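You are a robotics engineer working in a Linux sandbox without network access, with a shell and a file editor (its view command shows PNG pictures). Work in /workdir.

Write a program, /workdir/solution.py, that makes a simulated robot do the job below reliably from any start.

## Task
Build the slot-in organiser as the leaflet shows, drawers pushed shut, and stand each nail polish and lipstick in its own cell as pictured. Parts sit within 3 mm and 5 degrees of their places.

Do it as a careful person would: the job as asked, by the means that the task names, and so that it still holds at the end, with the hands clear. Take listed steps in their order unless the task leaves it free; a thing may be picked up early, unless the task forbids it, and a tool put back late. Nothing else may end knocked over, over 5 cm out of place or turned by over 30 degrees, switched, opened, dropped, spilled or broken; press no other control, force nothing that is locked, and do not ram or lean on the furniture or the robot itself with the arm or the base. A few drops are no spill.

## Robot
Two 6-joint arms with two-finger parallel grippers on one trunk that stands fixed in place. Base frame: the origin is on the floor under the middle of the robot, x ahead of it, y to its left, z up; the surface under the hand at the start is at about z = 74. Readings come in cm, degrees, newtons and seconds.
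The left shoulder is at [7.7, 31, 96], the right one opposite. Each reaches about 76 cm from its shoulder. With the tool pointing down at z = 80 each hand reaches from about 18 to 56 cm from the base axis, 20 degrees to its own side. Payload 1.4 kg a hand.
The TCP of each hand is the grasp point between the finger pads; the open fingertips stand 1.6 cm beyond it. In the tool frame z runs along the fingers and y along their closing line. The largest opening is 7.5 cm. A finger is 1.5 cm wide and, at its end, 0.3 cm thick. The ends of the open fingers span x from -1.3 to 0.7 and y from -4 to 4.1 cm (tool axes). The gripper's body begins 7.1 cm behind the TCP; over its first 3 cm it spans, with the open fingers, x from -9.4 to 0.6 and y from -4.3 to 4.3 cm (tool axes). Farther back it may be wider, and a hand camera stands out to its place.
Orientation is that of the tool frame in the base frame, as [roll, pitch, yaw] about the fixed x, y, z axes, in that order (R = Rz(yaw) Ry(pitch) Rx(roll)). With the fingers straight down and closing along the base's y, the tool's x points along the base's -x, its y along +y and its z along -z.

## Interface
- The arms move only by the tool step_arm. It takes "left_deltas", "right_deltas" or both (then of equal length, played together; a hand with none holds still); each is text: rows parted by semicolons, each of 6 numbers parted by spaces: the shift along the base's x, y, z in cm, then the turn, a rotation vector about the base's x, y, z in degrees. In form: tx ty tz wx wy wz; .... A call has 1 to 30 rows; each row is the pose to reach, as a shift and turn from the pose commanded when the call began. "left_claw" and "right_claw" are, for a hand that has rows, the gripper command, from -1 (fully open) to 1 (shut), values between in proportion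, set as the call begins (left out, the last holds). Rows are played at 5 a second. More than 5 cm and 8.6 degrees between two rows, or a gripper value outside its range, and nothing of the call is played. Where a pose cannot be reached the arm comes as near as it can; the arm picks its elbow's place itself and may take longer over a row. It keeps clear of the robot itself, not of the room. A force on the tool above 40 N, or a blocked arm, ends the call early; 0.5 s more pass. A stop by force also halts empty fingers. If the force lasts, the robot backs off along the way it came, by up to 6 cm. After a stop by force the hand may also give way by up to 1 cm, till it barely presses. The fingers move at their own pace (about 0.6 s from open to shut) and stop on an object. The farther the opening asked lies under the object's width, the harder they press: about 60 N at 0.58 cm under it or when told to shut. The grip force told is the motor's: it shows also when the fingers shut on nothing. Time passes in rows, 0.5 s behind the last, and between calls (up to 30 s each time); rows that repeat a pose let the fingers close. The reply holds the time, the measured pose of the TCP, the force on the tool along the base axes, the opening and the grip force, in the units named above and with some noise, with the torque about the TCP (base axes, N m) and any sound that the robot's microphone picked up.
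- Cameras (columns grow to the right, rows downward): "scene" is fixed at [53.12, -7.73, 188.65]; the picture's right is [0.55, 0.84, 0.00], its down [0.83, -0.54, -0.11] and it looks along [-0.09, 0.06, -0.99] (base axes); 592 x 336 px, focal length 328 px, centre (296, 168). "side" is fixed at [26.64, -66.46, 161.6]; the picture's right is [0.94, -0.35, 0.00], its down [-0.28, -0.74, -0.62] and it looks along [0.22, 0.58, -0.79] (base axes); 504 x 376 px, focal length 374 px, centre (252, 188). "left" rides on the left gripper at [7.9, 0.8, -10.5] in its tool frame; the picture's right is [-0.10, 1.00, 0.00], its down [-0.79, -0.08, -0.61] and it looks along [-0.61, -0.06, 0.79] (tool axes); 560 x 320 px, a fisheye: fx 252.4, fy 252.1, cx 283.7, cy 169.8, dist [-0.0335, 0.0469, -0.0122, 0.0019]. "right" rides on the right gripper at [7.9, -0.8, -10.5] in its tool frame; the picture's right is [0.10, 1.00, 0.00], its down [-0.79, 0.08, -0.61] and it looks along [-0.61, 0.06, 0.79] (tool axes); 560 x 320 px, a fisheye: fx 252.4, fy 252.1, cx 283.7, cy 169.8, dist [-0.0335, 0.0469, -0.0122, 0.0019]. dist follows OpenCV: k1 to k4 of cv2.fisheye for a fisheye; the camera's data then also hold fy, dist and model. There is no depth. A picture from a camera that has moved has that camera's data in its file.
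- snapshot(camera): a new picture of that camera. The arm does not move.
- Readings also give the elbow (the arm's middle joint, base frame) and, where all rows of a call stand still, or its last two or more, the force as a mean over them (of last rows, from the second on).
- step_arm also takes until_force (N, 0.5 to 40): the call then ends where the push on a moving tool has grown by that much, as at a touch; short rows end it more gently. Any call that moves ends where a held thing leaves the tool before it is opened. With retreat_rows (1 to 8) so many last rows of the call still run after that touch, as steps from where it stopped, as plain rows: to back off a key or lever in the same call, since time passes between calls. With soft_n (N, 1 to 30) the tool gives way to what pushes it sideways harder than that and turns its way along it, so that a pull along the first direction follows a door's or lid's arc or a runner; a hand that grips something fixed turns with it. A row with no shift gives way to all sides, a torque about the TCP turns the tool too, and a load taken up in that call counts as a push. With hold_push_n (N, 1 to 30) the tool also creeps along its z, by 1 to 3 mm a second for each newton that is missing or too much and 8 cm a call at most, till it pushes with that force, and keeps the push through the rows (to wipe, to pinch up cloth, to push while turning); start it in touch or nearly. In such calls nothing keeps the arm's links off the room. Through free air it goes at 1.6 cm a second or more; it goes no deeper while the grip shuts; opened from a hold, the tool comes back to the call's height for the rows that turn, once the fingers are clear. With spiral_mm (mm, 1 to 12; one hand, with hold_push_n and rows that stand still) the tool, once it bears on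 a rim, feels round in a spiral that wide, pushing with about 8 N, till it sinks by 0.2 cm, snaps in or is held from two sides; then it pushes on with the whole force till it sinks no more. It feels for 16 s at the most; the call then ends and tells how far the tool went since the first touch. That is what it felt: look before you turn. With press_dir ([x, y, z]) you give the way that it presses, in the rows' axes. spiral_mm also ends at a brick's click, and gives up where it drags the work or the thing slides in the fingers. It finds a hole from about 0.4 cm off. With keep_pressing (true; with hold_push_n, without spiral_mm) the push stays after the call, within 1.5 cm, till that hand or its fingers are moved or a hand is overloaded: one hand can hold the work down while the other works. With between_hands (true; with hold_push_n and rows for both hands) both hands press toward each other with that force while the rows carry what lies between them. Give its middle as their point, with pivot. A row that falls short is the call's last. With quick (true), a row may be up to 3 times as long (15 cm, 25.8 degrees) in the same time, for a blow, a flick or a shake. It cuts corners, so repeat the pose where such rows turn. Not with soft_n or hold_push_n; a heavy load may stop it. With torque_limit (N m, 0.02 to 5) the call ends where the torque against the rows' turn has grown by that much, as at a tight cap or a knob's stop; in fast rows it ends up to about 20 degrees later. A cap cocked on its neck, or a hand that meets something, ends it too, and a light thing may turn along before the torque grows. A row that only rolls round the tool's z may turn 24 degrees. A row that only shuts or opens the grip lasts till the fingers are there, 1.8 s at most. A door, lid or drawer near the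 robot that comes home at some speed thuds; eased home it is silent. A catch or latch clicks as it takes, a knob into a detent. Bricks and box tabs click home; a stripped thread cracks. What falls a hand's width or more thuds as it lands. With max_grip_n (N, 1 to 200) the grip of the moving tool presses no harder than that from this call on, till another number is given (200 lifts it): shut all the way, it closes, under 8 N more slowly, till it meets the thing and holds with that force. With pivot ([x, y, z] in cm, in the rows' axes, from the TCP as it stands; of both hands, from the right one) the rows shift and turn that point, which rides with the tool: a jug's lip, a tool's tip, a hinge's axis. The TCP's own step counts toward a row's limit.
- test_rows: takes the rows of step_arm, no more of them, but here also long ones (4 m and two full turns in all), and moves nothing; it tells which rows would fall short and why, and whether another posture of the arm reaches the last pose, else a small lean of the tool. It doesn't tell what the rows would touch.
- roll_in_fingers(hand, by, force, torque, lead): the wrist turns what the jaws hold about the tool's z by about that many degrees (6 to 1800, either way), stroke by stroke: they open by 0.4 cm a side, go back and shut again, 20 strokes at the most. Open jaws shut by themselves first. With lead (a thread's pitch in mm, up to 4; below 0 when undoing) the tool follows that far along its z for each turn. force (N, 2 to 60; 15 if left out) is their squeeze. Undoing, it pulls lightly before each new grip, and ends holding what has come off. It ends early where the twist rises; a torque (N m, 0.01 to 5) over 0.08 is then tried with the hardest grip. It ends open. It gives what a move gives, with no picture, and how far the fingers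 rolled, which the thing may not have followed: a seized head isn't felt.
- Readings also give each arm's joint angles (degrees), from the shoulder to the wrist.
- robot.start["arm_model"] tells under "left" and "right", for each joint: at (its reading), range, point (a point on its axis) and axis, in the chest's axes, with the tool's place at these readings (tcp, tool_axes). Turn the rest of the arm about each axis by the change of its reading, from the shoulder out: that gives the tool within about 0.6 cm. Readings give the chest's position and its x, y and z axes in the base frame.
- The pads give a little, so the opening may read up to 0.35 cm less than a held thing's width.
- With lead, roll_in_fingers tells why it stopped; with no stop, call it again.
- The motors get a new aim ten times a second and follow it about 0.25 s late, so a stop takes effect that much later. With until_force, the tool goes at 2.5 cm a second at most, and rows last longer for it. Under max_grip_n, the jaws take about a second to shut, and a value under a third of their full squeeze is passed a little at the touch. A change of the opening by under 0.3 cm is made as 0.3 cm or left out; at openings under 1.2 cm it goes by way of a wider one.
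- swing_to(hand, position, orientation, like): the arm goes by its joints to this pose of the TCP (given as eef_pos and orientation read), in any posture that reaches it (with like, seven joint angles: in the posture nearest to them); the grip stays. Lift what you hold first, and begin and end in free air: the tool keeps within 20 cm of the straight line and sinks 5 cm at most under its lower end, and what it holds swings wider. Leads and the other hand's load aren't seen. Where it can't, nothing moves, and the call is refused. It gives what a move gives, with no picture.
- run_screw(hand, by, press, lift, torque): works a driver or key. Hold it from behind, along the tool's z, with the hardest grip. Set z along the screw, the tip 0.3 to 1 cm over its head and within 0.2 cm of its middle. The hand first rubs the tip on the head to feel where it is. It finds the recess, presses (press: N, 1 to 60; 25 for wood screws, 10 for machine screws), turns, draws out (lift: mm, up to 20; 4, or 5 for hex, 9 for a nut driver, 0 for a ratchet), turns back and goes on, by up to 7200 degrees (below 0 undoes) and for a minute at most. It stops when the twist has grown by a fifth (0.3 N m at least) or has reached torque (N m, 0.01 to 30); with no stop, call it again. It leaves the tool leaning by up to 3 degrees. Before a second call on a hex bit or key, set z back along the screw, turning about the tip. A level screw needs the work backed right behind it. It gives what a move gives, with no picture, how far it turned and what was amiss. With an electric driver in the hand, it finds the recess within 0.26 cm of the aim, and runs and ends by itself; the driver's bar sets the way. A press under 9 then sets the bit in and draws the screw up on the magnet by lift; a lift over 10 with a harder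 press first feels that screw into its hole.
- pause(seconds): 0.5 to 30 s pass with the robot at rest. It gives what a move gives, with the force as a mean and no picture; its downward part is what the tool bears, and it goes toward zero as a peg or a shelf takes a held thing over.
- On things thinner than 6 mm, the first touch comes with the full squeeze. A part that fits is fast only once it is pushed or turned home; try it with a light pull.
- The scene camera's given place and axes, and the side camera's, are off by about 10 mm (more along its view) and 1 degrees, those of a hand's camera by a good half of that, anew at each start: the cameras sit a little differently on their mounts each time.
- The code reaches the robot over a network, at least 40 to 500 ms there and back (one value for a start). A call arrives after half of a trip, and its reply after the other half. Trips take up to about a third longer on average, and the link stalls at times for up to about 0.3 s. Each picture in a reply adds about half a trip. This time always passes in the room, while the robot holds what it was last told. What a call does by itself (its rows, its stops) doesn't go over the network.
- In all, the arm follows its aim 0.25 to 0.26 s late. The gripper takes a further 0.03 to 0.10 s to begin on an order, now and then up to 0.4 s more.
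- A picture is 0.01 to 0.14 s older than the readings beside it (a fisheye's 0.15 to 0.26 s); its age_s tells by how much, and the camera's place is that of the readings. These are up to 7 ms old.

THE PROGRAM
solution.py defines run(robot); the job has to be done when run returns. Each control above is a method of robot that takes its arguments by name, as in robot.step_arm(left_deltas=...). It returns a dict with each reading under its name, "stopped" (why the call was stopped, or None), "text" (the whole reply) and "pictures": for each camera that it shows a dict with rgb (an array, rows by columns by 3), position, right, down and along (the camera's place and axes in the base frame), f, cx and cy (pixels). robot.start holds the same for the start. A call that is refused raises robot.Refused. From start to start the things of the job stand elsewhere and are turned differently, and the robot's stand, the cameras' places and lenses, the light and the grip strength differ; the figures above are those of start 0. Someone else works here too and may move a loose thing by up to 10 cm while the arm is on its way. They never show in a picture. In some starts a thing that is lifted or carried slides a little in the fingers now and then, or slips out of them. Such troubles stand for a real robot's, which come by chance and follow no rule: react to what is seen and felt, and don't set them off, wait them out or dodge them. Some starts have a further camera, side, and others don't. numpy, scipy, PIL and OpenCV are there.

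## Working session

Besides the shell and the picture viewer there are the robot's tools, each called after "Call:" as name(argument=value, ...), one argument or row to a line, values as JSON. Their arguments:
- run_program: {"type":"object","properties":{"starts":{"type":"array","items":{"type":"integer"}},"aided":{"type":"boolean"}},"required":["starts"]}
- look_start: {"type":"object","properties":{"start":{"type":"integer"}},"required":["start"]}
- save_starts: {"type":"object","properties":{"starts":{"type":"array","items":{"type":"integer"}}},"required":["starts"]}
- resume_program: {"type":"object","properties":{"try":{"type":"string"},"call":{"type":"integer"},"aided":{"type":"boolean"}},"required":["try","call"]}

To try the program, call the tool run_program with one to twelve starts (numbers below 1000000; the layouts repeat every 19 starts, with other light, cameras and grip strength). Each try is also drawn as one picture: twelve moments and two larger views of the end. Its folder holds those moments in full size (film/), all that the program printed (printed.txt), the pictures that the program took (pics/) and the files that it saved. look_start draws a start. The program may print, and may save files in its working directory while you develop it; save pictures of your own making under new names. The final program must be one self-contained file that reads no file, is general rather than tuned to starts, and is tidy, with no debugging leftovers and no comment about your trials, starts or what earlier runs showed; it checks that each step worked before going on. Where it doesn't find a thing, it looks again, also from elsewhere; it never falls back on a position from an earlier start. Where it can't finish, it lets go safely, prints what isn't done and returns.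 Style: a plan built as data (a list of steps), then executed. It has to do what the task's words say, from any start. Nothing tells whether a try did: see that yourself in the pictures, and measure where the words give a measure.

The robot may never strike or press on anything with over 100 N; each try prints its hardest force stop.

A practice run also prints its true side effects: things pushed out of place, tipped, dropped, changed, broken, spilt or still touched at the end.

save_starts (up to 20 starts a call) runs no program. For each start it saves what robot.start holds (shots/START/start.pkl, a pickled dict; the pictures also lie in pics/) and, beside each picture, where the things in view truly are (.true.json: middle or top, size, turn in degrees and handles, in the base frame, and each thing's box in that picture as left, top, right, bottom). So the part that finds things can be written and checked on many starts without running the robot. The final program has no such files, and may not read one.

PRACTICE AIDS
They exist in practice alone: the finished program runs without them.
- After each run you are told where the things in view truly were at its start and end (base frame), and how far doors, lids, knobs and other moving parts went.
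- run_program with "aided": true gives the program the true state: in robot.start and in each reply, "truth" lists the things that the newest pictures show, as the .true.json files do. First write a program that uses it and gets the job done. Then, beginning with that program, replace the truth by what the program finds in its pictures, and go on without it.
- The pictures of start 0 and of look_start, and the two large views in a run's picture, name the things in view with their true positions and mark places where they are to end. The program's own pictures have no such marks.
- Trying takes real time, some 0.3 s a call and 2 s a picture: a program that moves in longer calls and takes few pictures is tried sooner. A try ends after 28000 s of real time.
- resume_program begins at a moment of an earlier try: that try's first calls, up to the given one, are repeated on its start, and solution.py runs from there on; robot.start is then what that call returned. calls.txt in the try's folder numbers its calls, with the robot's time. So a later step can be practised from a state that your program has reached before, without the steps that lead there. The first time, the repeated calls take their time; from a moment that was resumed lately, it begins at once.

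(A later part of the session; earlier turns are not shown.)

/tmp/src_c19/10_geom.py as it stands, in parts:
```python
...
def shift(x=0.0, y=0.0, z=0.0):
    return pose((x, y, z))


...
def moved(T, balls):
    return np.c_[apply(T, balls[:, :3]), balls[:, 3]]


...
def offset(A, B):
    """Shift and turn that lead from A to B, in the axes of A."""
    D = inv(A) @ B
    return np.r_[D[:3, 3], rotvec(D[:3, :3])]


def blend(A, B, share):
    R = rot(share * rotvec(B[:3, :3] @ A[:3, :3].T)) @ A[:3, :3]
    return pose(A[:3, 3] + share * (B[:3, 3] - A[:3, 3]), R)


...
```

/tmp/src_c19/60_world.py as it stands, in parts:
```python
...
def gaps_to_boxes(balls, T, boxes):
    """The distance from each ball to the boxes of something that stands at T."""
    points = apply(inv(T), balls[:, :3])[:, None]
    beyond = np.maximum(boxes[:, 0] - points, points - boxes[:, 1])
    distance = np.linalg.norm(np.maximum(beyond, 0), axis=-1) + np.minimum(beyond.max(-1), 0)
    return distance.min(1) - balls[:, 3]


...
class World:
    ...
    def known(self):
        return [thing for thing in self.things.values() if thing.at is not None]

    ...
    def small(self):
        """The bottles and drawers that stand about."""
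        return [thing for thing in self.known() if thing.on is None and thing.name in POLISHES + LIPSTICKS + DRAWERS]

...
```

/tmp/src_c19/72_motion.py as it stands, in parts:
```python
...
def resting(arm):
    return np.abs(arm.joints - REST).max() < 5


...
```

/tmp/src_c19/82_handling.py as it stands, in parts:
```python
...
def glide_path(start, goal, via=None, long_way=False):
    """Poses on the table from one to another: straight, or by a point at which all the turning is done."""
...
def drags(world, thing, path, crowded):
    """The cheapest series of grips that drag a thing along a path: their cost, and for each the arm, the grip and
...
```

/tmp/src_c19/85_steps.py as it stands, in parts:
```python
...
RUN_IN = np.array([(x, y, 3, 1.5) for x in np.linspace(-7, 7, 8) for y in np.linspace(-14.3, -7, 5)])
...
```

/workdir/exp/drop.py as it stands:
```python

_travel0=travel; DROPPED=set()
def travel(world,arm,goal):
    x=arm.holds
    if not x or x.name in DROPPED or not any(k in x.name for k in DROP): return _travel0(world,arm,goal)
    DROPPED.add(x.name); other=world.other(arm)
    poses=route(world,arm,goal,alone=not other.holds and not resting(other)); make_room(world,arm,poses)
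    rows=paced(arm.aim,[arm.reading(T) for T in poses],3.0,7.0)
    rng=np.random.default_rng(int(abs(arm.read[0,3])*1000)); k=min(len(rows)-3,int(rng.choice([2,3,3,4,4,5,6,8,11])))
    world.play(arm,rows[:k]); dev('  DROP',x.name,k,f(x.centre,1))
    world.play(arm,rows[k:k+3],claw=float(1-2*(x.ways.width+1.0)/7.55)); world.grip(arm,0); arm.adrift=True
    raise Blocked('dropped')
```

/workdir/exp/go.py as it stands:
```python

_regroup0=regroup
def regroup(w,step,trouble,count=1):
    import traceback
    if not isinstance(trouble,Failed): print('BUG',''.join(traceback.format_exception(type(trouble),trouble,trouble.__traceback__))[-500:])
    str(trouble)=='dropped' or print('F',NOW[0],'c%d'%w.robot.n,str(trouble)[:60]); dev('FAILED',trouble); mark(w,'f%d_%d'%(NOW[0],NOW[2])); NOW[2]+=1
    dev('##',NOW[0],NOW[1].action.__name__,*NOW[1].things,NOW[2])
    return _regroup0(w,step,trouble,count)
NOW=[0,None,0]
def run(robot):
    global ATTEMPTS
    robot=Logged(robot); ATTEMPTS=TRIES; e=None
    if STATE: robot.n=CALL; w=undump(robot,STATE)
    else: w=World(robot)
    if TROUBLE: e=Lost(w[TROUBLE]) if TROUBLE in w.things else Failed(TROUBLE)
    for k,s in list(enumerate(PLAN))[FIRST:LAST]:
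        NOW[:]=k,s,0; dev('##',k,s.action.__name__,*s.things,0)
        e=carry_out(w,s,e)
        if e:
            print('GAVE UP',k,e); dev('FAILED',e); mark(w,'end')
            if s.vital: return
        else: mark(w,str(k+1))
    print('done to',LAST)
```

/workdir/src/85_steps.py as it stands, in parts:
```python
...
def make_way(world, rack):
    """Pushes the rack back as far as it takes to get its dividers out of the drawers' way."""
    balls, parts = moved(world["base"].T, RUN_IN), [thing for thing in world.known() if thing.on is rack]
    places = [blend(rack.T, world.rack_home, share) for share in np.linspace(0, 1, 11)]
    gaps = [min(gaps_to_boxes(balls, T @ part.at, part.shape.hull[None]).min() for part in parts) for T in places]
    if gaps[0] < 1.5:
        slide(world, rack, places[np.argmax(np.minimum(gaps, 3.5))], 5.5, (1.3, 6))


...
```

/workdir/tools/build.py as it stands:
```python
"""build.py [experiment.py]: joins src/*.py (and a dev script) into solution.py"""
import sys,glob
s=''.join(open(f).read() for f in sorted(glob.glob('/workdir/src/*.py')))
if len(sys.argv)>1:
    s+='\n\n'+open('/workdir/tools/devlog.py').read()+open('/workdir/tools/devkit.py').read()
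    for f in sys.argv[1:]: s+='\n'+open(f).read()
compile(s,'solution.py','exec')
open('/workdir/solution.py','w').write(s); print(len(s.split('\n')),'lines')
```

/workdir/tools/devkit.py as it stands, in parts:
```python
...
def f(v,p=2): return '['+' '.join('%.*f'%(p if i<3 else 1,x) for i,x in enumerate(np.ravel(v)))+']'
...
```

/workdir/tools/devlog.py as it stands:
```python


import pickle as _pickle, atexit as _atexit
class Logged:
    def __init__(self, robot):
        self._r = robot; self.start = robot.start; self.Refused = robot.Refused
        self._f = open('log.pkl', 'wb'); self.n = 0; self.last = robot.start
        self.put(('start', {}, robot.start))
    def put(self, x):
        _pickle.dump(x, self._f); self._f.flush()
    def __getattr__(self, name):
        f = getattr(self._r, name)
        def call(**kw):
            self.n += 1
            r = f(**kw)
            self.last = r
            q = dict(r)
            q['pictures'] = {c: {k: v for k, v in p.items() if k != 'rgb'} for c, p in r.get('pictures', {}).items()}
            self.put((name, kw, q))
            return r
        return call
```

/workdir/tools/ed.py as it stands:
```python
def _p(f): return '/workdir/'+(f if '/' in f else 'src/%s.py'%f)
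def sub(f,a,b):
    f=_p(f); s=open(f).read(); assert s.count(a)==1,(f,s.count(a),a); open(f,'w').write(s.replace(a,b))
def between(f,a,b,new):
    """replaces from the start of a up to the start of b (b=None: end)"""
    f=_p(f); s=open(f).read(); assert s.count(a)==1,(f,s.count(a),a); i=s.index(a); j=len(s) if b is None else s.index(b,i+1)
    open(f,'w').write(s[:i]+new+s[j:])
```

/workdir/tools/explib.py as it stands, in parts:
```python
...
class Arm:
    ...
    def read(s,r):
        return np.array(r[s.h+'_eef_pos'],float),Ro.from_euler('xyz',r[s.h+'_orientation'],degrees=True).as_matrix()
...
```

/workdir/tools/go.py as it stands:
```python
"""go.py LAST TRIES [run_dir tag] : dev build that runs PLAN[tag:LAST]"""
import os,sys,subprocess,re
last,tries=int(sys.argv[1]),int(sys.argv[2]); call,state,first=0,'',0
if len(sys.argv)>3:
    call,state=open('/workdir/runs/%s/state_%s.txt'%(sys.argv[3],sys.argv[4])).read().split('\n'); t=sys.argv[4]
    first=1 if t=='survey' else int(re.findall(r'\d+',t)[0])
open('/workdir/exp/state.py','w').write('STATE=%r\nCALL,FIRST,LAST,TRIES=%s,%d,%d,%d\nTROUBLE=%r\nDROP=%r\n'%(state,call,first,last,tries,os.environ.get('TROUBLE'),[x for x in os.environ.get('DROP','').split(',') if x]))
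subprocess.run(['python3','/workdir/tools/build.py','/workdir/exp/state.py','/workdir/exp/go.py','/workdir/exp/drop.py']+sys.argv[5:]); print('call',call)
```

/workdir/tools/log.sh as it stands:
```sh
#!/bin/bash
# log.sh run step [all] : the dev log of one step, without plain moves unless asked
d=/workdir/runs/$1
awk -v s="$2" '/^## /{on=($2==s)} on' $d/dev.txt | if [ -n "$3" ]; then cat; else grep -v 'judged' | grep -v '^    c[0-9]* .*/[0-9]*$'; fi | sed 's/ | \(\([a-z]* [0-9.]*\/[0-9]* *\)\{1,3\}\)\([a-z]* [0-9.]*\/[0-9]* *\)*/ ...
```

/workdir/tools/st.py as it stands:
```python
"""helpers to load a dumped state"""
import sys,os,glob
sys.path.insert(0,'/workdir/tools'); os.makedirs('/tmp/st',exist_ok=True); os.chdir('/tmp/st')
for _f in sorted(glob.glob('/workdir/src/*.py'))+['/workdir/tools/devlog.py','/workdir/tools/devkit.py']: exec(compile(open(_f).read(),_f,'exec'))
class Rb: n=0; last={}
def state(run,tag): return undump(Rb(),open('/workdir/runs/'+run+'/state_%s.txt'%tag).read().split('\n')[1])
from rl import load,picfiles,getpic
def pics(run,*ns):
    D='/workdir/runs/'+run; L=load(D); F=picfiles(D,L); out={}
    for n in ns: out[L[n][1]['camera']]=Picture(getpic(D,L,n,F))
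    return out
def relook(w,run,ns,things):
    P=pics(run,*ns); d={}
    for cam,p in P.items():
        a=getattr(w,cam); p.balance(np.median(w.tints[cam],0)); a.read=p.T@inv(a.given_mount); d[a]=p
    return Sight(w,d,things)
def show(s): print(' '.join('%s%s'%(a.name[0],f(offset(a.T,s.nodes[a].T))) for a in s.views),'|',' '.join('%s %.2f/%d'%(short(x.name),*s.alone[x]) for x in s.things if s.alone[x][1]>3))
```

```bash
cd /workdir && cat > /tmp/mw.py <<'E'
import sys; sys.path.insert(0,'/workdir/tools')
from st import *
w=state('048_start89','f8_0')
rack=w['rack']
print('rack',f(offset(np.eye(4),rack.T)),'home',f(offset(np.eye(4),w.rack_home)))
for a in w.arms: print(a.name,f(offset(np.eye(4),a.T)),resting(a))
balls, parts = moved(w["base"].T, RUN_IN), [t for t in w.known() if t.on is rack]
places = [blend(rack.T, w.rack_home, share) for share in np.linspace(0, 1, 11)]
gaps = [min(gaps_to_boxes(balls, T @ part.at, part.shape.hull[None]).min() for part in parts) for T in places]
print(np.round(gaps,1))
goal=places[np.argmax(np.minimum(gaps,3.5))]
thing=rack
fixed = [thing] + w.small() + [o for o in w.known() if o.on is thing]+w.fixtures
path=glide_path(rack.T,goal)
room=w.room(shift(z=0.2)@path,thing.balls+(0,0,0.5,0),fixed); print('room',np.round(room,2))
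print(drags(w,thing,path,False)[0],drags(w,thing,path,True)[0])
print([(t.name,f(offset(np.eye(4),t.T))) for t in parts])
E
python3 /tmp/mw.py; sed -n 1,140p src/60_world.py
```

```text
rack [42.11 16.67 74.02 -0.1 -0.1 -90.6] home [56.28 16.56 74.00 0.0 0.0 -90.5]
left [31.38 7.00 98.64 38.4 142.2 -38.0] False
right [43.57 -6.77 87.45 -68.4 161.5 3.6] False
[-0.1 -0.4  0.4  1.4  2.4  3.4  4.4  5.3  6.4  7.3  8.4]
room [0.7 0.7 0.7 0.7 0.7]
4.261892565945663 inf
[('long divider', '[45.60 16.59 74.53 0.3 -0.4 -90.6]'), ('left divider', '[41.40 22.61 74.51 -2.0 1.8 -90.6]'), ('right divider', '[41.33 10.67 74.55 5.1 -5.4 -90.4]'), ('middle divider', '[37.12 16.68 74.53 0.1 -0.3 -90.7]')]


# ----------------------------------------------------------------------------------------------
# What is known of the room, and the robot's moves and looks in it
# ----------------------------------------------------------------------------------------------

TABLE, TABLE_LENGTH, LONGEST_ROW = 74.0, 160.0, (4.8, 8.3)

# How far a thing may lie from where it is taken to be: deviations along and about its axes.
ROUGH = np.array([1.2, 1.2, 0.05, 0.2, 0.2, 4.0])
FALLEN = np.array([1.0, 1.0, 1.0, 9.0, 9.0, 6.0])
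ALOFT = np.array([0.7, 0.7, 0.7, 3.0, 3.0, 3.0])
STANDING = np.array([0.3, 0.3, 0.05, 0.2, 0.2, 2.0])
IN_HAND = np.array([0.4, 0.05, 0.4, 1.2, 4.0, 1.0])
PINCHED = np.array([0.4, 0.15, 0.3, 4.0, 5.0, 1.5])
RAILED = np.array([0.3, 0.15, 0.03, 3.5, 0.2, 0.5])
LEANING = np.array([0.5, 0.15, 0.03, 7.0, 0.2, 0.5])
RUNNING = np.array([0.1, 0.8, 0.03, 0.2, 0.1, 1.0])
LET_GO = np.array([0.15, 0.15, 0.25, 1.5, 1.5, 1.0])
ON_FLOOR = np.array([0.3, 0.05, 0.02, 0.5, 1.0, 1.0])
SEATED = np.array([0.03, 0.03, 0.03, 0.3, 0.1, 0.1])
DENSITY = {"wood": 0.65, "white": 1.15, "rose": 1.0}


class Failed(Exception):
    """A step that did not work out."""


class Blocked(Failed):
    """A move that the robot did not finish."""


class Thing:
    """A part: loose in the room, or riding at a pose on a hand or on another part. One that is upset may lie in any way."""

    def __init__(self, name, shape):
        self.name, self.shape = name, shape
        self.on, self.at, self.spread = None, None, np.zeros(6)
        self.pivot, self.ways, self.upset = np.eye(4), GRASPS.get(shape), False
        self.attempts, self.losses, self.missed, self.unchecked = 0, 0, [], None
        low, high = shape.hull
        self.middle = (low + high) / 2
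        self.weight = DENSITY.get(shape.material, 0.8) * np.prod(np.diff(shape.boxes, axis=1), -1).sum() / 100
        self.balls = np.vstack([self._filled(b) for b in ([shape.hull] if isinstance(shape, Solid) else shape.boxes)])

    @staticmethod
    def _filled(b):
        radius = min(0.75, (b[1] - b[0]).min() / 2)
        marks = [np.linspace(low + radius, high - radius, math.ceil((high - low - 2 * radius) / 1.6 - 1e-6) + 1)
                 for low, high in b.T]
        return np.array([(*point, radius) for point in itertools.product(*marks)])

    @property
    def T(self):
        return self.at if self.on is None else self.on.T @ self.at

    @property
    def centre(self):
        return apply(self.T, self.middle)

    @property
    def held(self):
        return isinstance(self.on, Arm)

    def rides_on(self, other):
        return self.on is other or isinstance(self.on, Thing) and self.on.rides_on(other)

    def put(self, on, at, spread, pivot=None, ways=None):
        """Sets where the thing is. Its spread counts about a pivot: the spot at which a hand holds it in one of some
        ways, else its origin, or level axes in its middle if it is upset."""
        self.on, self.at, self.spread, self.ways = on, np.array(at), np.array(spread, float), ways or GRASPS.get(self.shape)
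        self.upset &= on is None
        self.pivot = pivot if self.held else pose(self.middle, at[:3, :3].T) if self.upset else np.eye(4)

    def unsettle(self, spread):
        """Widens the spread of a loose thing, which may have been moved a little."""
        if self.on is None:
            self.spread = np.maximum(self.spread, ALOFT / 2.5 if self.upset else spread)


def gaps_to_boxes(balls, T, boxes):
    """The distance from each ball to the boxes of something that stands at T."""
    points = apply(inv(T), balls[:, :3])[:, None]
    beyond = np.maximum(boxes[:, 0] - points, points - boxes[:, 1])
    distance = np.linalg.norm(np.maximum(beyond, 0), axis=-1) + np.minimum(beyond.max(-1), 0)
    return distance.min(1) - balls[:, 3]


def gaps_to_balls(a, b):
    return (cdist(a[:, :3], b[:, :3]) - b[:, 3]).min(1) - a[:, 3]


class World:
    def __init__(self, robot):
        self.robot = robot
        self.left, self.right = self.arms = [Arm(name, robot.start) for name in ("left", "right")]
        self.things = {name: Thing(name, shape) for name, shape in SHAPES.items()}
        self.fixtures, self.lost, self.top, self.tints, self.scene_shift = [], [], None, {}, np.zeros(3)
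        self.site, self.rack_home, self.rack_near, self.kept_free = None, None, None, np.zeros((0, 4))

    def __getitem__(self, name):
        return self.things[name]

    def other(self, arm):
        return self.left if arm is self.right else self.right

    def known(self):
        return [thing for thing in self.things.values() if thing.at is not None]

    def trays(self):
        return [thing for thing in self.known() if thing.shape in (TRAY, RACK)]

    def small(self):
        """The bottles and drawers that stand about."""
        return [thing for thing in self.known() if thing.on is None and thing.name in POLISHES + LIPSTICKS + DRAWERS]

    def near(self, point, count=6, reach=22.0):
        """The things that stand next to a point."""
        things = [thing for thing in self.known() if not thing.held]
        far = {thing: gaps_to_boxes(np.r_[point, 0][None], thing.T, thing.shape.hull[None])[0] for thing in things}
        return [thing for thing in sorted(things, key=far.get)[:count] if far[thing] < reach]

    def shaded(self, thing):
        """Whether a thing is the base or a panel under the deck."""
        deck = self["deck"]
        below = thing.shape in (BASE, BACK, SIDE) and deck.at is not None and deck.centre[2] > thing.centre[2] + 2
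        return below and np.linalg.norm(deck.centre - thing.centre) < 14

    def floor(self, point):
        """The height of what a thing stands on at a point."""
        on_tray = any((np.abs(apply(inv(tray.T), point)[:2]) < tray.shape.hull[1, :2]).all() for tray in self.trays())
        return TABLE + TRAY_FLOOR * on_tray

    def on_table(self, points):
        """How far points lie inside the table's edge."""
        return -(points[..., :2] @ self.top[:, :2].T + self.top[:, 2]).max(-1)

    def play(self, arm, readings, push=(0, 0, 0), spot=(0, 0, 0), rest=0, claw=None, nudges=()):
        """Takes a hand through readings, one for each row, while its push changes to the one given; nudges add
        to the push row by row."""
```

```bash
cd /workdir && cat src/70_grasp.py; bash tools/log.sh 048_start89 8 all | cut -c1-220 | head -60
```

```text
# ----------------------------------------------------------------------------------------------
# Ways to hold each kind of part
# ----------------------------------------------------------------------------------------------


def grasp(at, yaw=0.0, lean=0.0, slant=0.0):
    """The tool's pose with the fingertips at a pose. At yaw 0 the fingers close along y; they lean in the plane
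    of their pads and slant out of it."""
    return at @ turn(z=yaw) @ turn(x=slant) @ turn(y=lean) @ DOWN @ shift(z=-TIP)


def spot(point, facing=(0, 0, 0), cost=0.0):
    """A place for the fingertips, with its cost: the hand comes down along its z and closes along its y."""
    return pose(point, rot(facing)), cost


class Grasps:
    """The grasps of one kind of part at some spots; turns are those that leave the part alike. Fingers that slant turn
    the part as they shut, which may press its far edge down by no more than the dip. Grounded fingertips stand on
    their spot with their lowest corner."""

    def __init__(self, shape, spots, width, opening, slant=0, turns=(0,), ease=1.0, dip=np.inf, grounded=False, apart=5):
        self.width, self.opening = width, opening
        bulk, fingers = (hand_balls(opening)[(hand_balls(opening)[:, 3] > 1) == big] for big in (True, False))
        rows = [(at @ shift(z=0.65 * grounded * abs(math.sin(lean * RAD))), flip, lean, cost + (lean / 18) ** 2)
                for at, cost in spots for flip in (0, 180)[:1 + (len(turns) < 3)] for lean in range(-40, 41, apart)]
        rows = [row for row in rows if gaps_to_boxes(moved(grasp(*row[:3]), bulk), np.eye(4), shape.boxes).min() > 0.6]
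        slants = np.linspace(-slant, slant, 9 if slant else 1)
        self.spots, self.costs = np.array([row[0] for row in rows]), np.array([row[3] for row in rows])
        self.held = np.array([grasp(*row[:3]) for row in rows])
        self.taken = np.array([[grasp(*row[:3], angle) for angle in slants] for row in rows])
        gaps = [[gaps_to_boxes(moved(T, fingers), np.eye(4), shape.boxes).min() for T in row] for row in self.taken]
        dips = np.array([[-apply(T @ inv(held), corners(shape.hull))[:, 2].min() for T in row]
                         for held, row in zip(self.held, self.taken)])
        self.slant_costs = np.where(dips > dip, np.inf, (slants / 7) ** 2 / ease + 6 * ramp(np.array(gaps), 0.1, -0.4))
        self.turns = np.array([turn(z=angle) for angle in turns])


def along_top(xs, z):
    return [spot((x, 0, z), cost=0.15 * abs(x)) for x in xs]


def flat_rescues(shape, xs, turns=(0,)):
    """A flat part is pinched across its height from either face, or by its faces from below or at an end."""
    length, thick, height = np.ptp(shape.hull, axis=0)
    edges = [spot((x, side * deep, height / 2), (90 * side, 0, 0), cost + 0.2 * (length / 2 - abs(x)))
             for x in xs for side in (-1, 1) for deep, cost in ((thick / 2, 1), (thick / 2 + 0.7, 0))]
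    faces = [spot((x, 0, 1.1), (0, 180, 0)) for x in xs]
    faces += [spot((side * (length / 2 - 0.9), 0, height / 2), (0, 90 * side, 0)) for side in (-1, 1)]
    return [Grasps(shape, edges, height, min(OPEN, height + 1.6), 0, turns, grounded=True, apart=8),
            Grasps(shape, faces, thick, thick + 1.6, 12, turns, apart=10)]


def round_rescue(shape, heights, width, beyond):
    """A bottle is pinched from the side, with the fingertips a little beyond its axis."""
    spots = [spot((-side * beyond, 0, z), (0, 90 * side, 0)) for z in heights for side in (-1, 1)]
    return Grasps(shape, spots, width, width + 1.1, 0, range(0, 360, 10), grounded=True, apart=10)


# The base is held by the lip outside a groove, with one finger in that groove.
LIPS = [spot((x, 5.04, GROOVE_FLOOR), cost=0.1 * abs(x)) for x in (-6, 0, 6)]
LIPS += [spot((x, y, GROOVE_FLOOR), (0, 0, 90), 0.6) for x in (-10.24, 10.24) for y in (-2.5, 1)]
BOTH_WAYS, ALL_ROUND = (0, 180), range(0, 360, 15)
GRASPS = {
    BACK: Grasps(BACK, along_top((-6, -3, 0, 3, 6), 4.0), 0.6, 3.0, 12, BOTH_WAYS),
    SIDE: Grasps(SIDE, along_top((-2.5, 0, 1.2), 4.0), 0.6, 3.0, 12),
    LONG: Grasps(LONG, along_top((-6.5, -2.2, 2.2, 6.5), 1.8), 0.4, 2.5, 12, BOTH_WAYS),
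    SHORT: Grasps(SHORT, along_top((-2.1, 2.1), 1.9), 0.4, 2.5, 12, BOTH_WAYS),
    DECK: Grasps(DECK, [spot((x, -4.3, 1.7), cost=0.4 * abs(x)) for x in (-2.2, 0, 2.2)], 0.8, 3.2, 36, ease=6, dip=1.7),
    DRAWER: Grasps(DRAWER, [spot((0, -3.17, 3.15))], 0.3, 2.8, 24, ease=3, dip=1.7),
    BASE: Grasps(BASE, LIPS, 1.6, 2.4, 8, grounded=True),
    RACK: Grasps(RACK, [spot((0, RAILS["middle divider"][2], TRAY_FLOOR))], 1.4, 3.0, 16),
    **{SHAPES[name]: Grasps(SHAPES[name], along_top([0], 5.8), 1.48, 3.6, 0, ALL_ROUND) for name in POLISHES},
    **{SHAPES[name]: Grasps(SHAPES[name], along_top([0], 5.2), 2.2, 4.0, 0, ALL_ROUND) for name in LIPSTICKS}}

# Further grasps for parts that have fallen; they do not serve at the part's place.
RESCUES = {
    BACK: flat_rescues(BACK, (-7.5, -4, 0, 4, 7.5), BOTH_WAYS), SIDE: flat_rescues(SIDE, (-3.8, 2.2)),
    LONG: flat_rescues(LONG, (-7.5, -2.2, 2.2, 7.5), BOTH_WAYS), SHORT: flat_rescues(SHORT, (-3.2, 3.2), BOTH_WAYS),
    DECK: [], DRAWER: [],
    **{SHAPES[name]: [round_rescue(SHAPES[name], [1.8], 3.06, 0.6), round_rescue(SHAPES[name], [6.4], 1.48, 0.6)]
       for name in POLISHES},
    **{SHAPES[name]: [round_rescue(SHAPES[name], [1.4, 5.6], 2.2, 0.6)] for name in LIPSTICKS}}

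# How far a planned pose keeps from the limits of reach: if there is a choice, as a rule, and at a pinch.
AMPLE, SPARE, BARELY = 2.2, 0.7, 0.1

# A way to carry a part: the arm, the grasp, and the part's turn and the slant as it is taken and its turn as it is set.
Hold = collections.namedtuple("Hold", "cost arm ways index take slant give")


def strain(arm, poses, lift=0.0, margin=SPARE):
    """How much it costs an arm to be at true poses, and above them by a lift; infinite where it cannot."""
    slack = np.minimum(arm.slack(poses), arm.slack(shift(z=lift) @ poses)) if lift else arm.slack(poses)
    lowest = (poses[..., 2, :3] @ BULK[:, :3].T - BULK[:, 3]).min(-1) + poses[..., 2, 3]
    return np.where((slack > margin) & (lowest > TABLE), 2.0 / np.maximum(slack - margin + SPARE, SPARE) ** 2, np.inf)


def taking(arm, ways, T, margin=SPARE):
    """The costs of taking a part that stands at one pose or many, by turn, grasp and slant."""
    poses = T[..., None, None, None, :, :] @ (ways.turns[:, None, None] @ ways.taken)
    return 2 * strain(arm, poses, 2, min(margin, 2.0)) + ways.slant_costs


def giving(arm, ways, frames, courses, margin=SPARE):
    """The costs of bringing a part along the easiest of some courses (lists of offsets from one frame or many), by
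    turn and grasp."""
    frames, held = frames[..., None, None, :, :], ways.turns[:, None] @ ways.held
    costs = [np.max([strain(arm, frames @ (at @ held), 0, margin) for at in course], 0) for course in courses]
    return 4 * np.min(costs, 0)


def shyness(thing, grips):
    """A cost for grips that are like those with which a thing was missed."""
    return sum(5 * ramp(np.einsum("...ij,ij->...", grips[..., :3, :3], grip[:3, :3]), 2.85, 3) for grip in thing.missed)


def crowding(world, costs, poses, opening, but):
    """Adds to finite costs for a hand that comes close to other things; infinite where it touches them."""
    costs, finite = costs.copy(), np.isfinite(costs)
    if finite.any():
        balls = hand_balls(opening)
        fingers, bulk = (world.room(poses[finite], balls[(balls[:, 3] > 1.5) == big], but) for big in (False, True))
        gap = np.minimum(fingers, bulk)
        costs[finite] += np.where(gap > 0.1, 0.8 / np.maximum(gap, 0.1) + 5 * ramp(bulk, 1.8, 0), np.inf)
    return costs


def cheapest(arm, ways, take, give):
    """The hold with the least sum of the costs of taking and giving."""
    total = take.min((0, 2)) + give.min(0) + ways.costs
    index = np.argmin(total)
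    turned, slant = np.unravel_index(np.argmin(take[:, index]), take[:, index].shape)
    return Hold(total[index], arm, ways, index, ways.turns[turned], slant, ways.turns[np.argmin(give[:, index])])


def few_cheapest(arm, ways, take, give, count):
    """So many holds that are unlike each other."""
    for _ in range(count):
        hold = cheapest(arm, ways, take, give)
        take[:, max(0, hold.index - 2):hold.index + 3] = np.inf
        yield hold


def ranked(holds):
    return sorted((hold for hold in holds if np.isfinite(hold.cost)), key=lambda hold: hold.cost)


def choose(world, thing, frame, courses, but=(), margin=SPARE):
    """The best way to carry a thing from where it stands along a course in a frame, or None."""
    ways, holds, but = GRASPS[thing.shape], [], [thing, *but]
    grips = ways.turns[:, None, None] @ ways.taken
    for arm in world.arms:
        take = taking(arm, ways, thing.T, margin) + shyness(thing, grips)
        give = giving(arm, ways, frame, courses, margin)
        rough = take.min((0, 2)) + give.min(0) + ways.costs
        idle = np.argsort(rough)[min(40, np.isfinite(rough).sum()):]
        take[:, idle], give[:, idle] = np.inf, np.inf
        for back in (0, 4):
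            take = crowding(world, take, thing.T @ grips @ shift(z=-back), ways.opening, but)
        for at in (courses[0][0], courses[0][-1]):
            give = crowding(world, give, frame @ at @ ways.turns[:, None] @ ways.held, ways.width + 1.2, but)
        holds.append(cheapest(arm, ways, take, give))
    return next(iter(ranked(holds)), None)


def rescues(world, thing, T, but=()):
    """Ways to take up a thing that lies at a pose, the best first. The fingertips may end on what it lies on."""
    holds = []
    for arm, ways in itertools.product(world.arms, [GRASPS[thing.shape]] + RESCUES[thing.shape]):
        grips = ways.turns[:, None, None] @ ways.taken
        take = taking(arm, ways, T, 2 * BARELY) + shyness(thing, grips) + 4 * (1 + (T @ grips)[..., 2, 2])
        for back in (0.35, 3, 6):
            take = crowding(world, take, T @ grips @ shift(z=-back), ways.opening, [thing, *but])
        holds += few_cheapest(arm, ways, take, np.zeros((1, len(ways.costs))), 5)
    return ranked(holds)
## 8 make_way rack 0
FAILED the rack cannot be dragged to its place
== f8_0 call 257 cpu 2
## 8 make_way rack 1
  L258 0.0s l[0.00 0.00 0.00 0.0 0.0 0.0] | 
     truth redlip err[-0.56 -0.11 -0.06] yaw -0.2/-90 tilt 0.1/0
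  L258w 0.0s l[0.00 0.00 0.00 0.0 0.0 0.0] | 
     truth redlip err[-0.56 -0.11 -0.06] yaw -0.2/-90 tilt 0.1/0
  L259 0.1s r[0.02 -0.07 0.00 0.0 -0.0 0.1] | dec 0.96/274 rac 0.86/48
     truth dec err[-0.20 -0.07 0.03] yaw -134.6/-134 tilt 0.2/0 bacpan err[-0.27 -0.11 0.01] yaw 45.4/-134 tilt 0.1/0
  SEIZE left ways 0 cost 1.0 [0.0 0.0 5.2] tool tilt 0
    c260 t611 l n16 at[30.7 19.3 88.3] off[-0.02 0.03 -0.07 0.0 0.4 0.3] F[-0 1 -0] w7.44/0
  L261 0.2s l[-0.00 -0.07 -0.04 -0.1 -0.4 0.2] | redlip 0.98/40 rac 0.67/59 middiv 0.93/34 
     truth redlip err[-0.21 0.08 -0.04] yaw -0.2/-90 tilt 0.1/0
    c262 t613 l n4 at[30.7 19.3 88.3] off[-0.05 0.07 -0.06 0.1 0.6 -0.1] F[-0 0 -0] w3.94/0
    c263 t616 l n10 at[31.3 19.4 84.3] off[0.10 -0.02 -0.00 -0.2 0.1 -0.1] F[-1 -0 0] w3.94/0
  L264 0.2s l[0.00 -0.01 -0.01 0.1 0.0 0.0] | redlip 0.98/51 rac 0.51/52 middiv 0.95/50 
     truth redlip err[-0.20 0.13 -0.04] yaw -0.2/-90 tilt 0.1/0
    c265 t620 l n10 at[31.2 19.5 81.3] off[0.02 0.02 -0.03 -0.2 0.2 -0.2] F[-0 -1 1] w3.94/0
    c266 t622 l n4 at[31.3 19.5 81.3] off[0.05 0.01 -0.04 0.1 -0.1 -0.2] F[-0 0 -1] w2.16/58
    c267 t624 l n8 at[31.2 19.6 83.0] off[-0.03 0.11 -0.08 0.2 0.1 -0.1] F[-0 0 -1] w2.16/58
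    c268 t629 l n17 at[52.2 36.1 82.9] off[0.07 0.12 0.13 0.3 -0.1 0.0] F[0 -0 0] w2.16/58
  L269 0.2s l[-0.09 -0.12 -0.00 -0.1 -0.0 -0.0] | redlip 0.95/49 pinlip 0.94/58 rac 0.36/36 grip[0.32 -0.07 -0.55 -0.6 2.4 -0.0]
     truth redlip err[-0.26 -0.36 -0.55] yaw -89.9/-90 tilt 2.7/1 pinlip err[-4.66 6.38 -2.11] yaw 14.9/-90 tilt 0.0/1
    c270 t631 l n5 at[52.3 36.7 81.8] off[0.07 -0.00 0.03 -0.0 -0.0 -0.3] F[0 0 -1] w2.16/58
    c271 t633 l n5 at[52.0 36.7 80.9] off[-0.25 -0.07 -0.47 -0.4 0.6 -0.2] F[0 -0 1] w2.16/58
    c272 t635 l n3 at[52.0 36.7 80.9] off[0.00 0.00 0.00 -0.0 -0.0 0.0] F[0 0 0] w2.14/58
    c273 t636 l n2 at[52.0 36.7 80.8] off[-0.01 0.00 -0.09 -0.0 0.0 -0.2] F[-3 -0 -0] w3.34/0
    c274 t639 l n9 at[51.9 36.8 84.5] off[-0.04 -0.07 -0.24 -0.3 0.3 0.2] F[0 -0 -0] w3.34/0
  L275 0.2s l[-0.05 0.02 -0.00 -0.0 0.1 0.0] | redlip 0.90/59 pinlip 0.91/56 rac 0.22/34 
     truth redlip err[-0.18 -0.02 0.00] yaw -90.2/-90 tilt 0.0/0 pinlip err[-4.36 6.20 -0.01] yaw 14.9/-90 tilt 0.0/0
    c276 t643 l n15 at[37.1 18.6 83.8] off[0.03 0.02 0.03 -0.0 -0.3 0.3] F[1 0 0] w3.34/0
  L277 0.2s l[0.20 -0.01 -0.02 -0.1 0.2 0.1] | rac 0.64/61 lefdiv 0.97/53 rigdiv 0.69/15 
     truth lefdiv err[-0.23 0.09 0.01] yaw -90.5/-90 tilt 0.4/0
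    c278 t646 l n4 at[36.9 18.6 83.6] off[-0.15 -0.03 -0.18 -0.0 0.3 0.0] F[-1 0 -1] w2.94/0
    c279 t648 l n9 at[37.2 17.8 80.0] off[0.12 0.01 0.05 -0.1 0.3 -0.1] F[0 0 1] w2.94/0
  L280 0.2s l[0.07 0.02 -0.02 0.0 -0.0 0.1] | rac 0.74/62 lefdiv 0.87/65 rigdiv 0.33/17 
     truth lefdiv err[-0.23 0.13 0.01] yaw -90.5/-90 tilt 0.4/0
    c281 t652 l n11 at[36.0 17.5 76.7] off[-1.01 0.81 0.57 1.5 1.8 0.6] F[-7 2 17] w2.92/0
    c282 t655 l n9 at[36.1 18.7 80.5] off[0.05 0.15 -0.05 0.1 -0.2 -0.1] F[-0 -1 0] w2.94/0
    c283 t657 l n5 at[37.4 17.8 79.9] off[0.10 0.05 -0.04 0.1 -0.2 -0.1] F[-1 0 0] w2.94/0
  L284 0.2s l[-0.00 0.00 0.01 0.0 0.0 0.1] | rac 0.74/63 rigdiv 0.33/16 lefdiv 0.87/66 
     truth rigdiv err[-0.25 0.25 0.03] yaw -90.3/-90 tilt 8.0/9
    c285 t661 l n11 at[36.2 17.4 76.5] off[-1.03 0.61 0.35 0.9 2.0 0.4] F[-3 2 13] w2.96/1
    c286 t663 l n4 at[36.8 17.2 76.5] off[-0.50 0.48 0.34 0.8 0.7 0.3] F[-2 1 8] w1.24/5
    c287 t666 l n13 at[45.5 16.9 76.5] off[0.27 -0.18 0.05 -0.5 -0.9 0.2] F[-3 1 -1] w1.26/7
    c288 t668 l n3 at[45.4 16.7 76.5] off[-0.15 -0.18 -0.04 -0.3 0.3 -0.3] F[1 -1 -0] w1.24/6
    c289 t669 l n2 at[45.8 16.7 76.8] off[0.31 -0.24 0.21 -0.4 -0.5 -0.1] F[1 -0 -1] w2.96/0
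    c290 t672 l n10 at[44.9 17.8 81.9] off[-0.12 0.06 -0.17 0.2 0.3 -0.1] F[0 -1 -0] w2.96/0
  L291 0.2s l[-0.05 0.05 0.14 -0.2 0.0 -0.2] | rac 0.64/63 rigdiv 0.54/26 lefdiv 0.91/61 
     truth rigdiv err[0.07 0.21 0.03] yaw -91.1/-91 tilt 4.6/0
== 9 call 291 cpu 6
```

View /workdir/runs/048_start89/L0284.jpg

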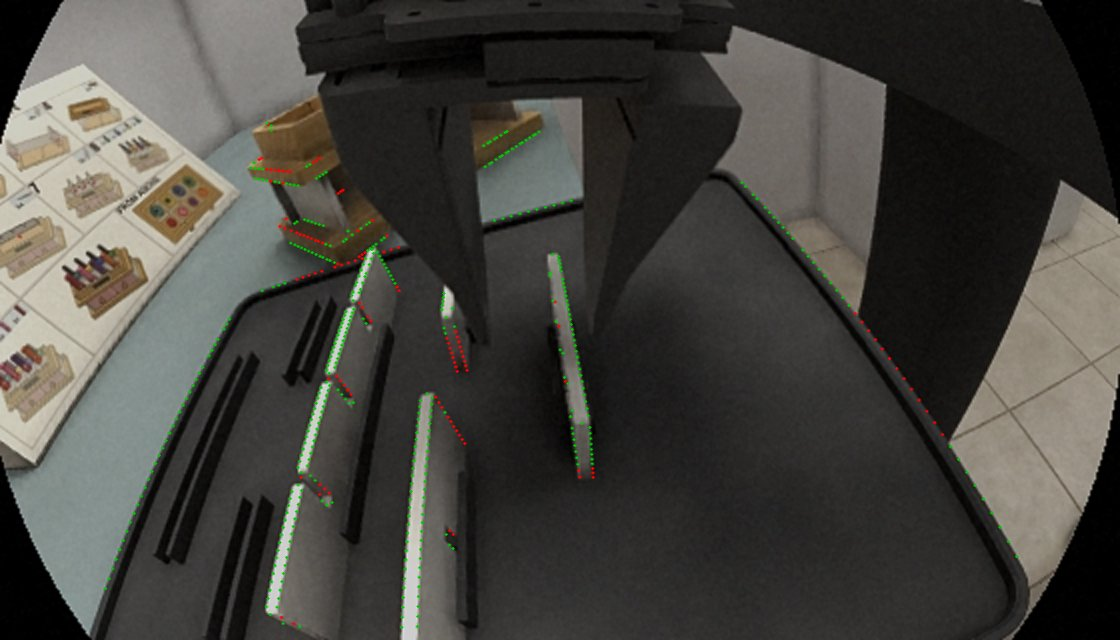

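```bash
cd /workdir && python3 - <<'E'
exec(open('tools/ed.py').read())
sub('70_grasp','TRAY_FLOOR))], 1.4, 3.0, 16)','TRAY_FLOOR))], 1.4, 2.5, 16)')
sub('85_steps','np.minimum(gaps, 3.5)','np.minimum(gaps, 3.0)')
E
python3 /tmp/mw.py | tail -3 | cut -c1-100; ls st | tr '\n' ' '; (python3 tools/mock.py $(ls st/*/s.txt | head -10) > /tmp/m1.txt 2>&1 &) ; python3 tools/mock.py $(ls st/*/s.txt | tail -n +11) > /tmp/m2.txt 2>&1; sleep 45; cat /tmp/m1.txt /tmp/m2.txt | cut -c1-330
```

```text
room [0.7 0.7 0.7 0.7 0.7]
4.261892565945663 12.915844197175042
[('long divider', '[45.60 16.59 74.53 0.3 -0.4 -90.6]'), ('left divider', '[41.40 22.61 74.51 -2.0 1
0 1 10 11 12 13 14 15 16 17 18 2 3 4 5 6 7 8 9 0 calls 297 pics 199 t 972 cpu 31 1:site(40,0|-90) pull 7.5 | 3:l:redlip l:rac
1 calls 300 pics 197 t 1008 cpu 28 1:site(40,-8|-105) pull 0.0 | 2:l:purlip r:bas r:yelpol
10 calls 307 pics 203 t 1021 cpu 30 1:site(42,4|-90) pull 12.0 | 7:r:firdra r:secdra r:dec
11 calls 339 pics 215 t 1106 cpu 35 1:site(40,-16|-135) pull 15.0 | 2:r:firdra r:bas r:pinlip r:purlip | 3:r:oralip l:rac | 9:r:firdra r:firdra
12 calls 318 pics 207 t 1052 cpu 32 1:site(44,2|-90) pull 13.5 | 2:r:secdra r:bas | 3:l:pinlip l:rac | 17:l:purlip l:rac
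13 calls 348 pics 219 t 1149 cpu 33 1:site(48,-12|-135) pull 15.0 | 2:r:yelpol r:blupol r:bas r:pinlip r:purlip | 3:l:oralip l:rac | 7:r:secdra r:dec
14 calls 319 pics 207 t 1051 cpu 35 1:site(39,-4|-90) pull 9.0 | 3:l:redlip l:pinlip l:rac | 9:r:firdra r:firdra
15 calls 341 pics 215 t 1142 cpu 37 1:site(40,-16|-135) pull 15.0 | 2:r:secdra r:bas r:pinlip | 3:l:purlip r:oralip l:rac | 9:r:firdra r:firdra
16 calls 328 pics 211 t 1073 cpu 35 1:site(40,-4|-90) pull 7.5 | 2:r:yelpol l:purlip r:bas | 3:l:redlip r:oralip l:rac
17 calls 309 pics 203 t 1025 cpu 33 1:site(40,2|-90) pull 7.5 | 2:l:yelpol r:bas | 3:l:oralip l:rac
18 calls 316 pics 206 t 1056 cpu 38 1:site(42,-2|-90) pull 15.0 | 2:r:bas r:bas | 3:l:redlip l:oralip l:rac
2 calls 309 pics 203 t 1017 cpu 26 1:site(44,2|-90) pull 12.0 | 3:l:redlip l:oralip l:rac
3 calls 280 pics 189 t 949 cpu 28 1:site(40,-6|-105) pull 0.0
4 calls 310 pics 203 t 1036 cpu 32 1:site(42,0|-90) pull 13.5 | 2:r:secdra r:bas | 3:l:oralip l:rac
5 calls 305 pics 202 t 1020 cpu 35 1:site(40,0|-90) pull 7.5 | 2:r:bas r:bas | 9:r:firdra r:firdra
6 calls 333 pics 214 t 1090 cpu 38 1:site(42,0|-90) pull 13.5 | 2:r:secdra r:bas l:pinlip r:bas r:oralip | 3:l:redlip l:rac
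7 calls 311 pics 203 t 1037 cpu 29 1:site(48,-12|-135) pull 15.0 | 2:r:yelpol r:bas | 3:r:oralip l:rac
8 calls 290 pics 193 t 959 cpu 30 1:site(39,-6|-105) pull 0.0 | 2:r:bas r:oralip
9 calls 317 pics 207 t 1046 cpu 34 1:site(40,4|-90) pull 7.5 | 2:l:secdra r:bas | 3:l:pinlip l:purlip l:rac
```

```bash
cd /workdir && diff -r /tmp/src_c19 src; python3 tools/go.py 99 9; cat exp/state.py | cut -c1-200
```

```text
diff -r /tmp/src_c19/70_grasp.py src/70_grasp.py
74c74
<     RACK: Grasps(RACK, [spot((0, RAILS["middle divider"][2], TRAY_FLOOR))], 1.4, 3.0, 16),
---
>     RACK: Grasps(RACK, [spot((0, RAILS["middle divider"][2], TRAY_FLOOR))], 1.4, 2.5, 16),
diff -r /tmp/src_c19/85_steps.py src/85_steps.py
108c108
<         slide(world, rack, places[np.argmax(np.minimum(gaps, 3.5))], 5.5, (1.3, 6))
---
>         slide(world, rack, places[np.argmax(np.minimum(gaps, 3.0))], 5.5, (1.3, 6))
3496 lines
call 0
STATE=''
CALL,FIRST,LAST,TRIES=0,0,99,9
TROUBLE=None
DROP=[]
```

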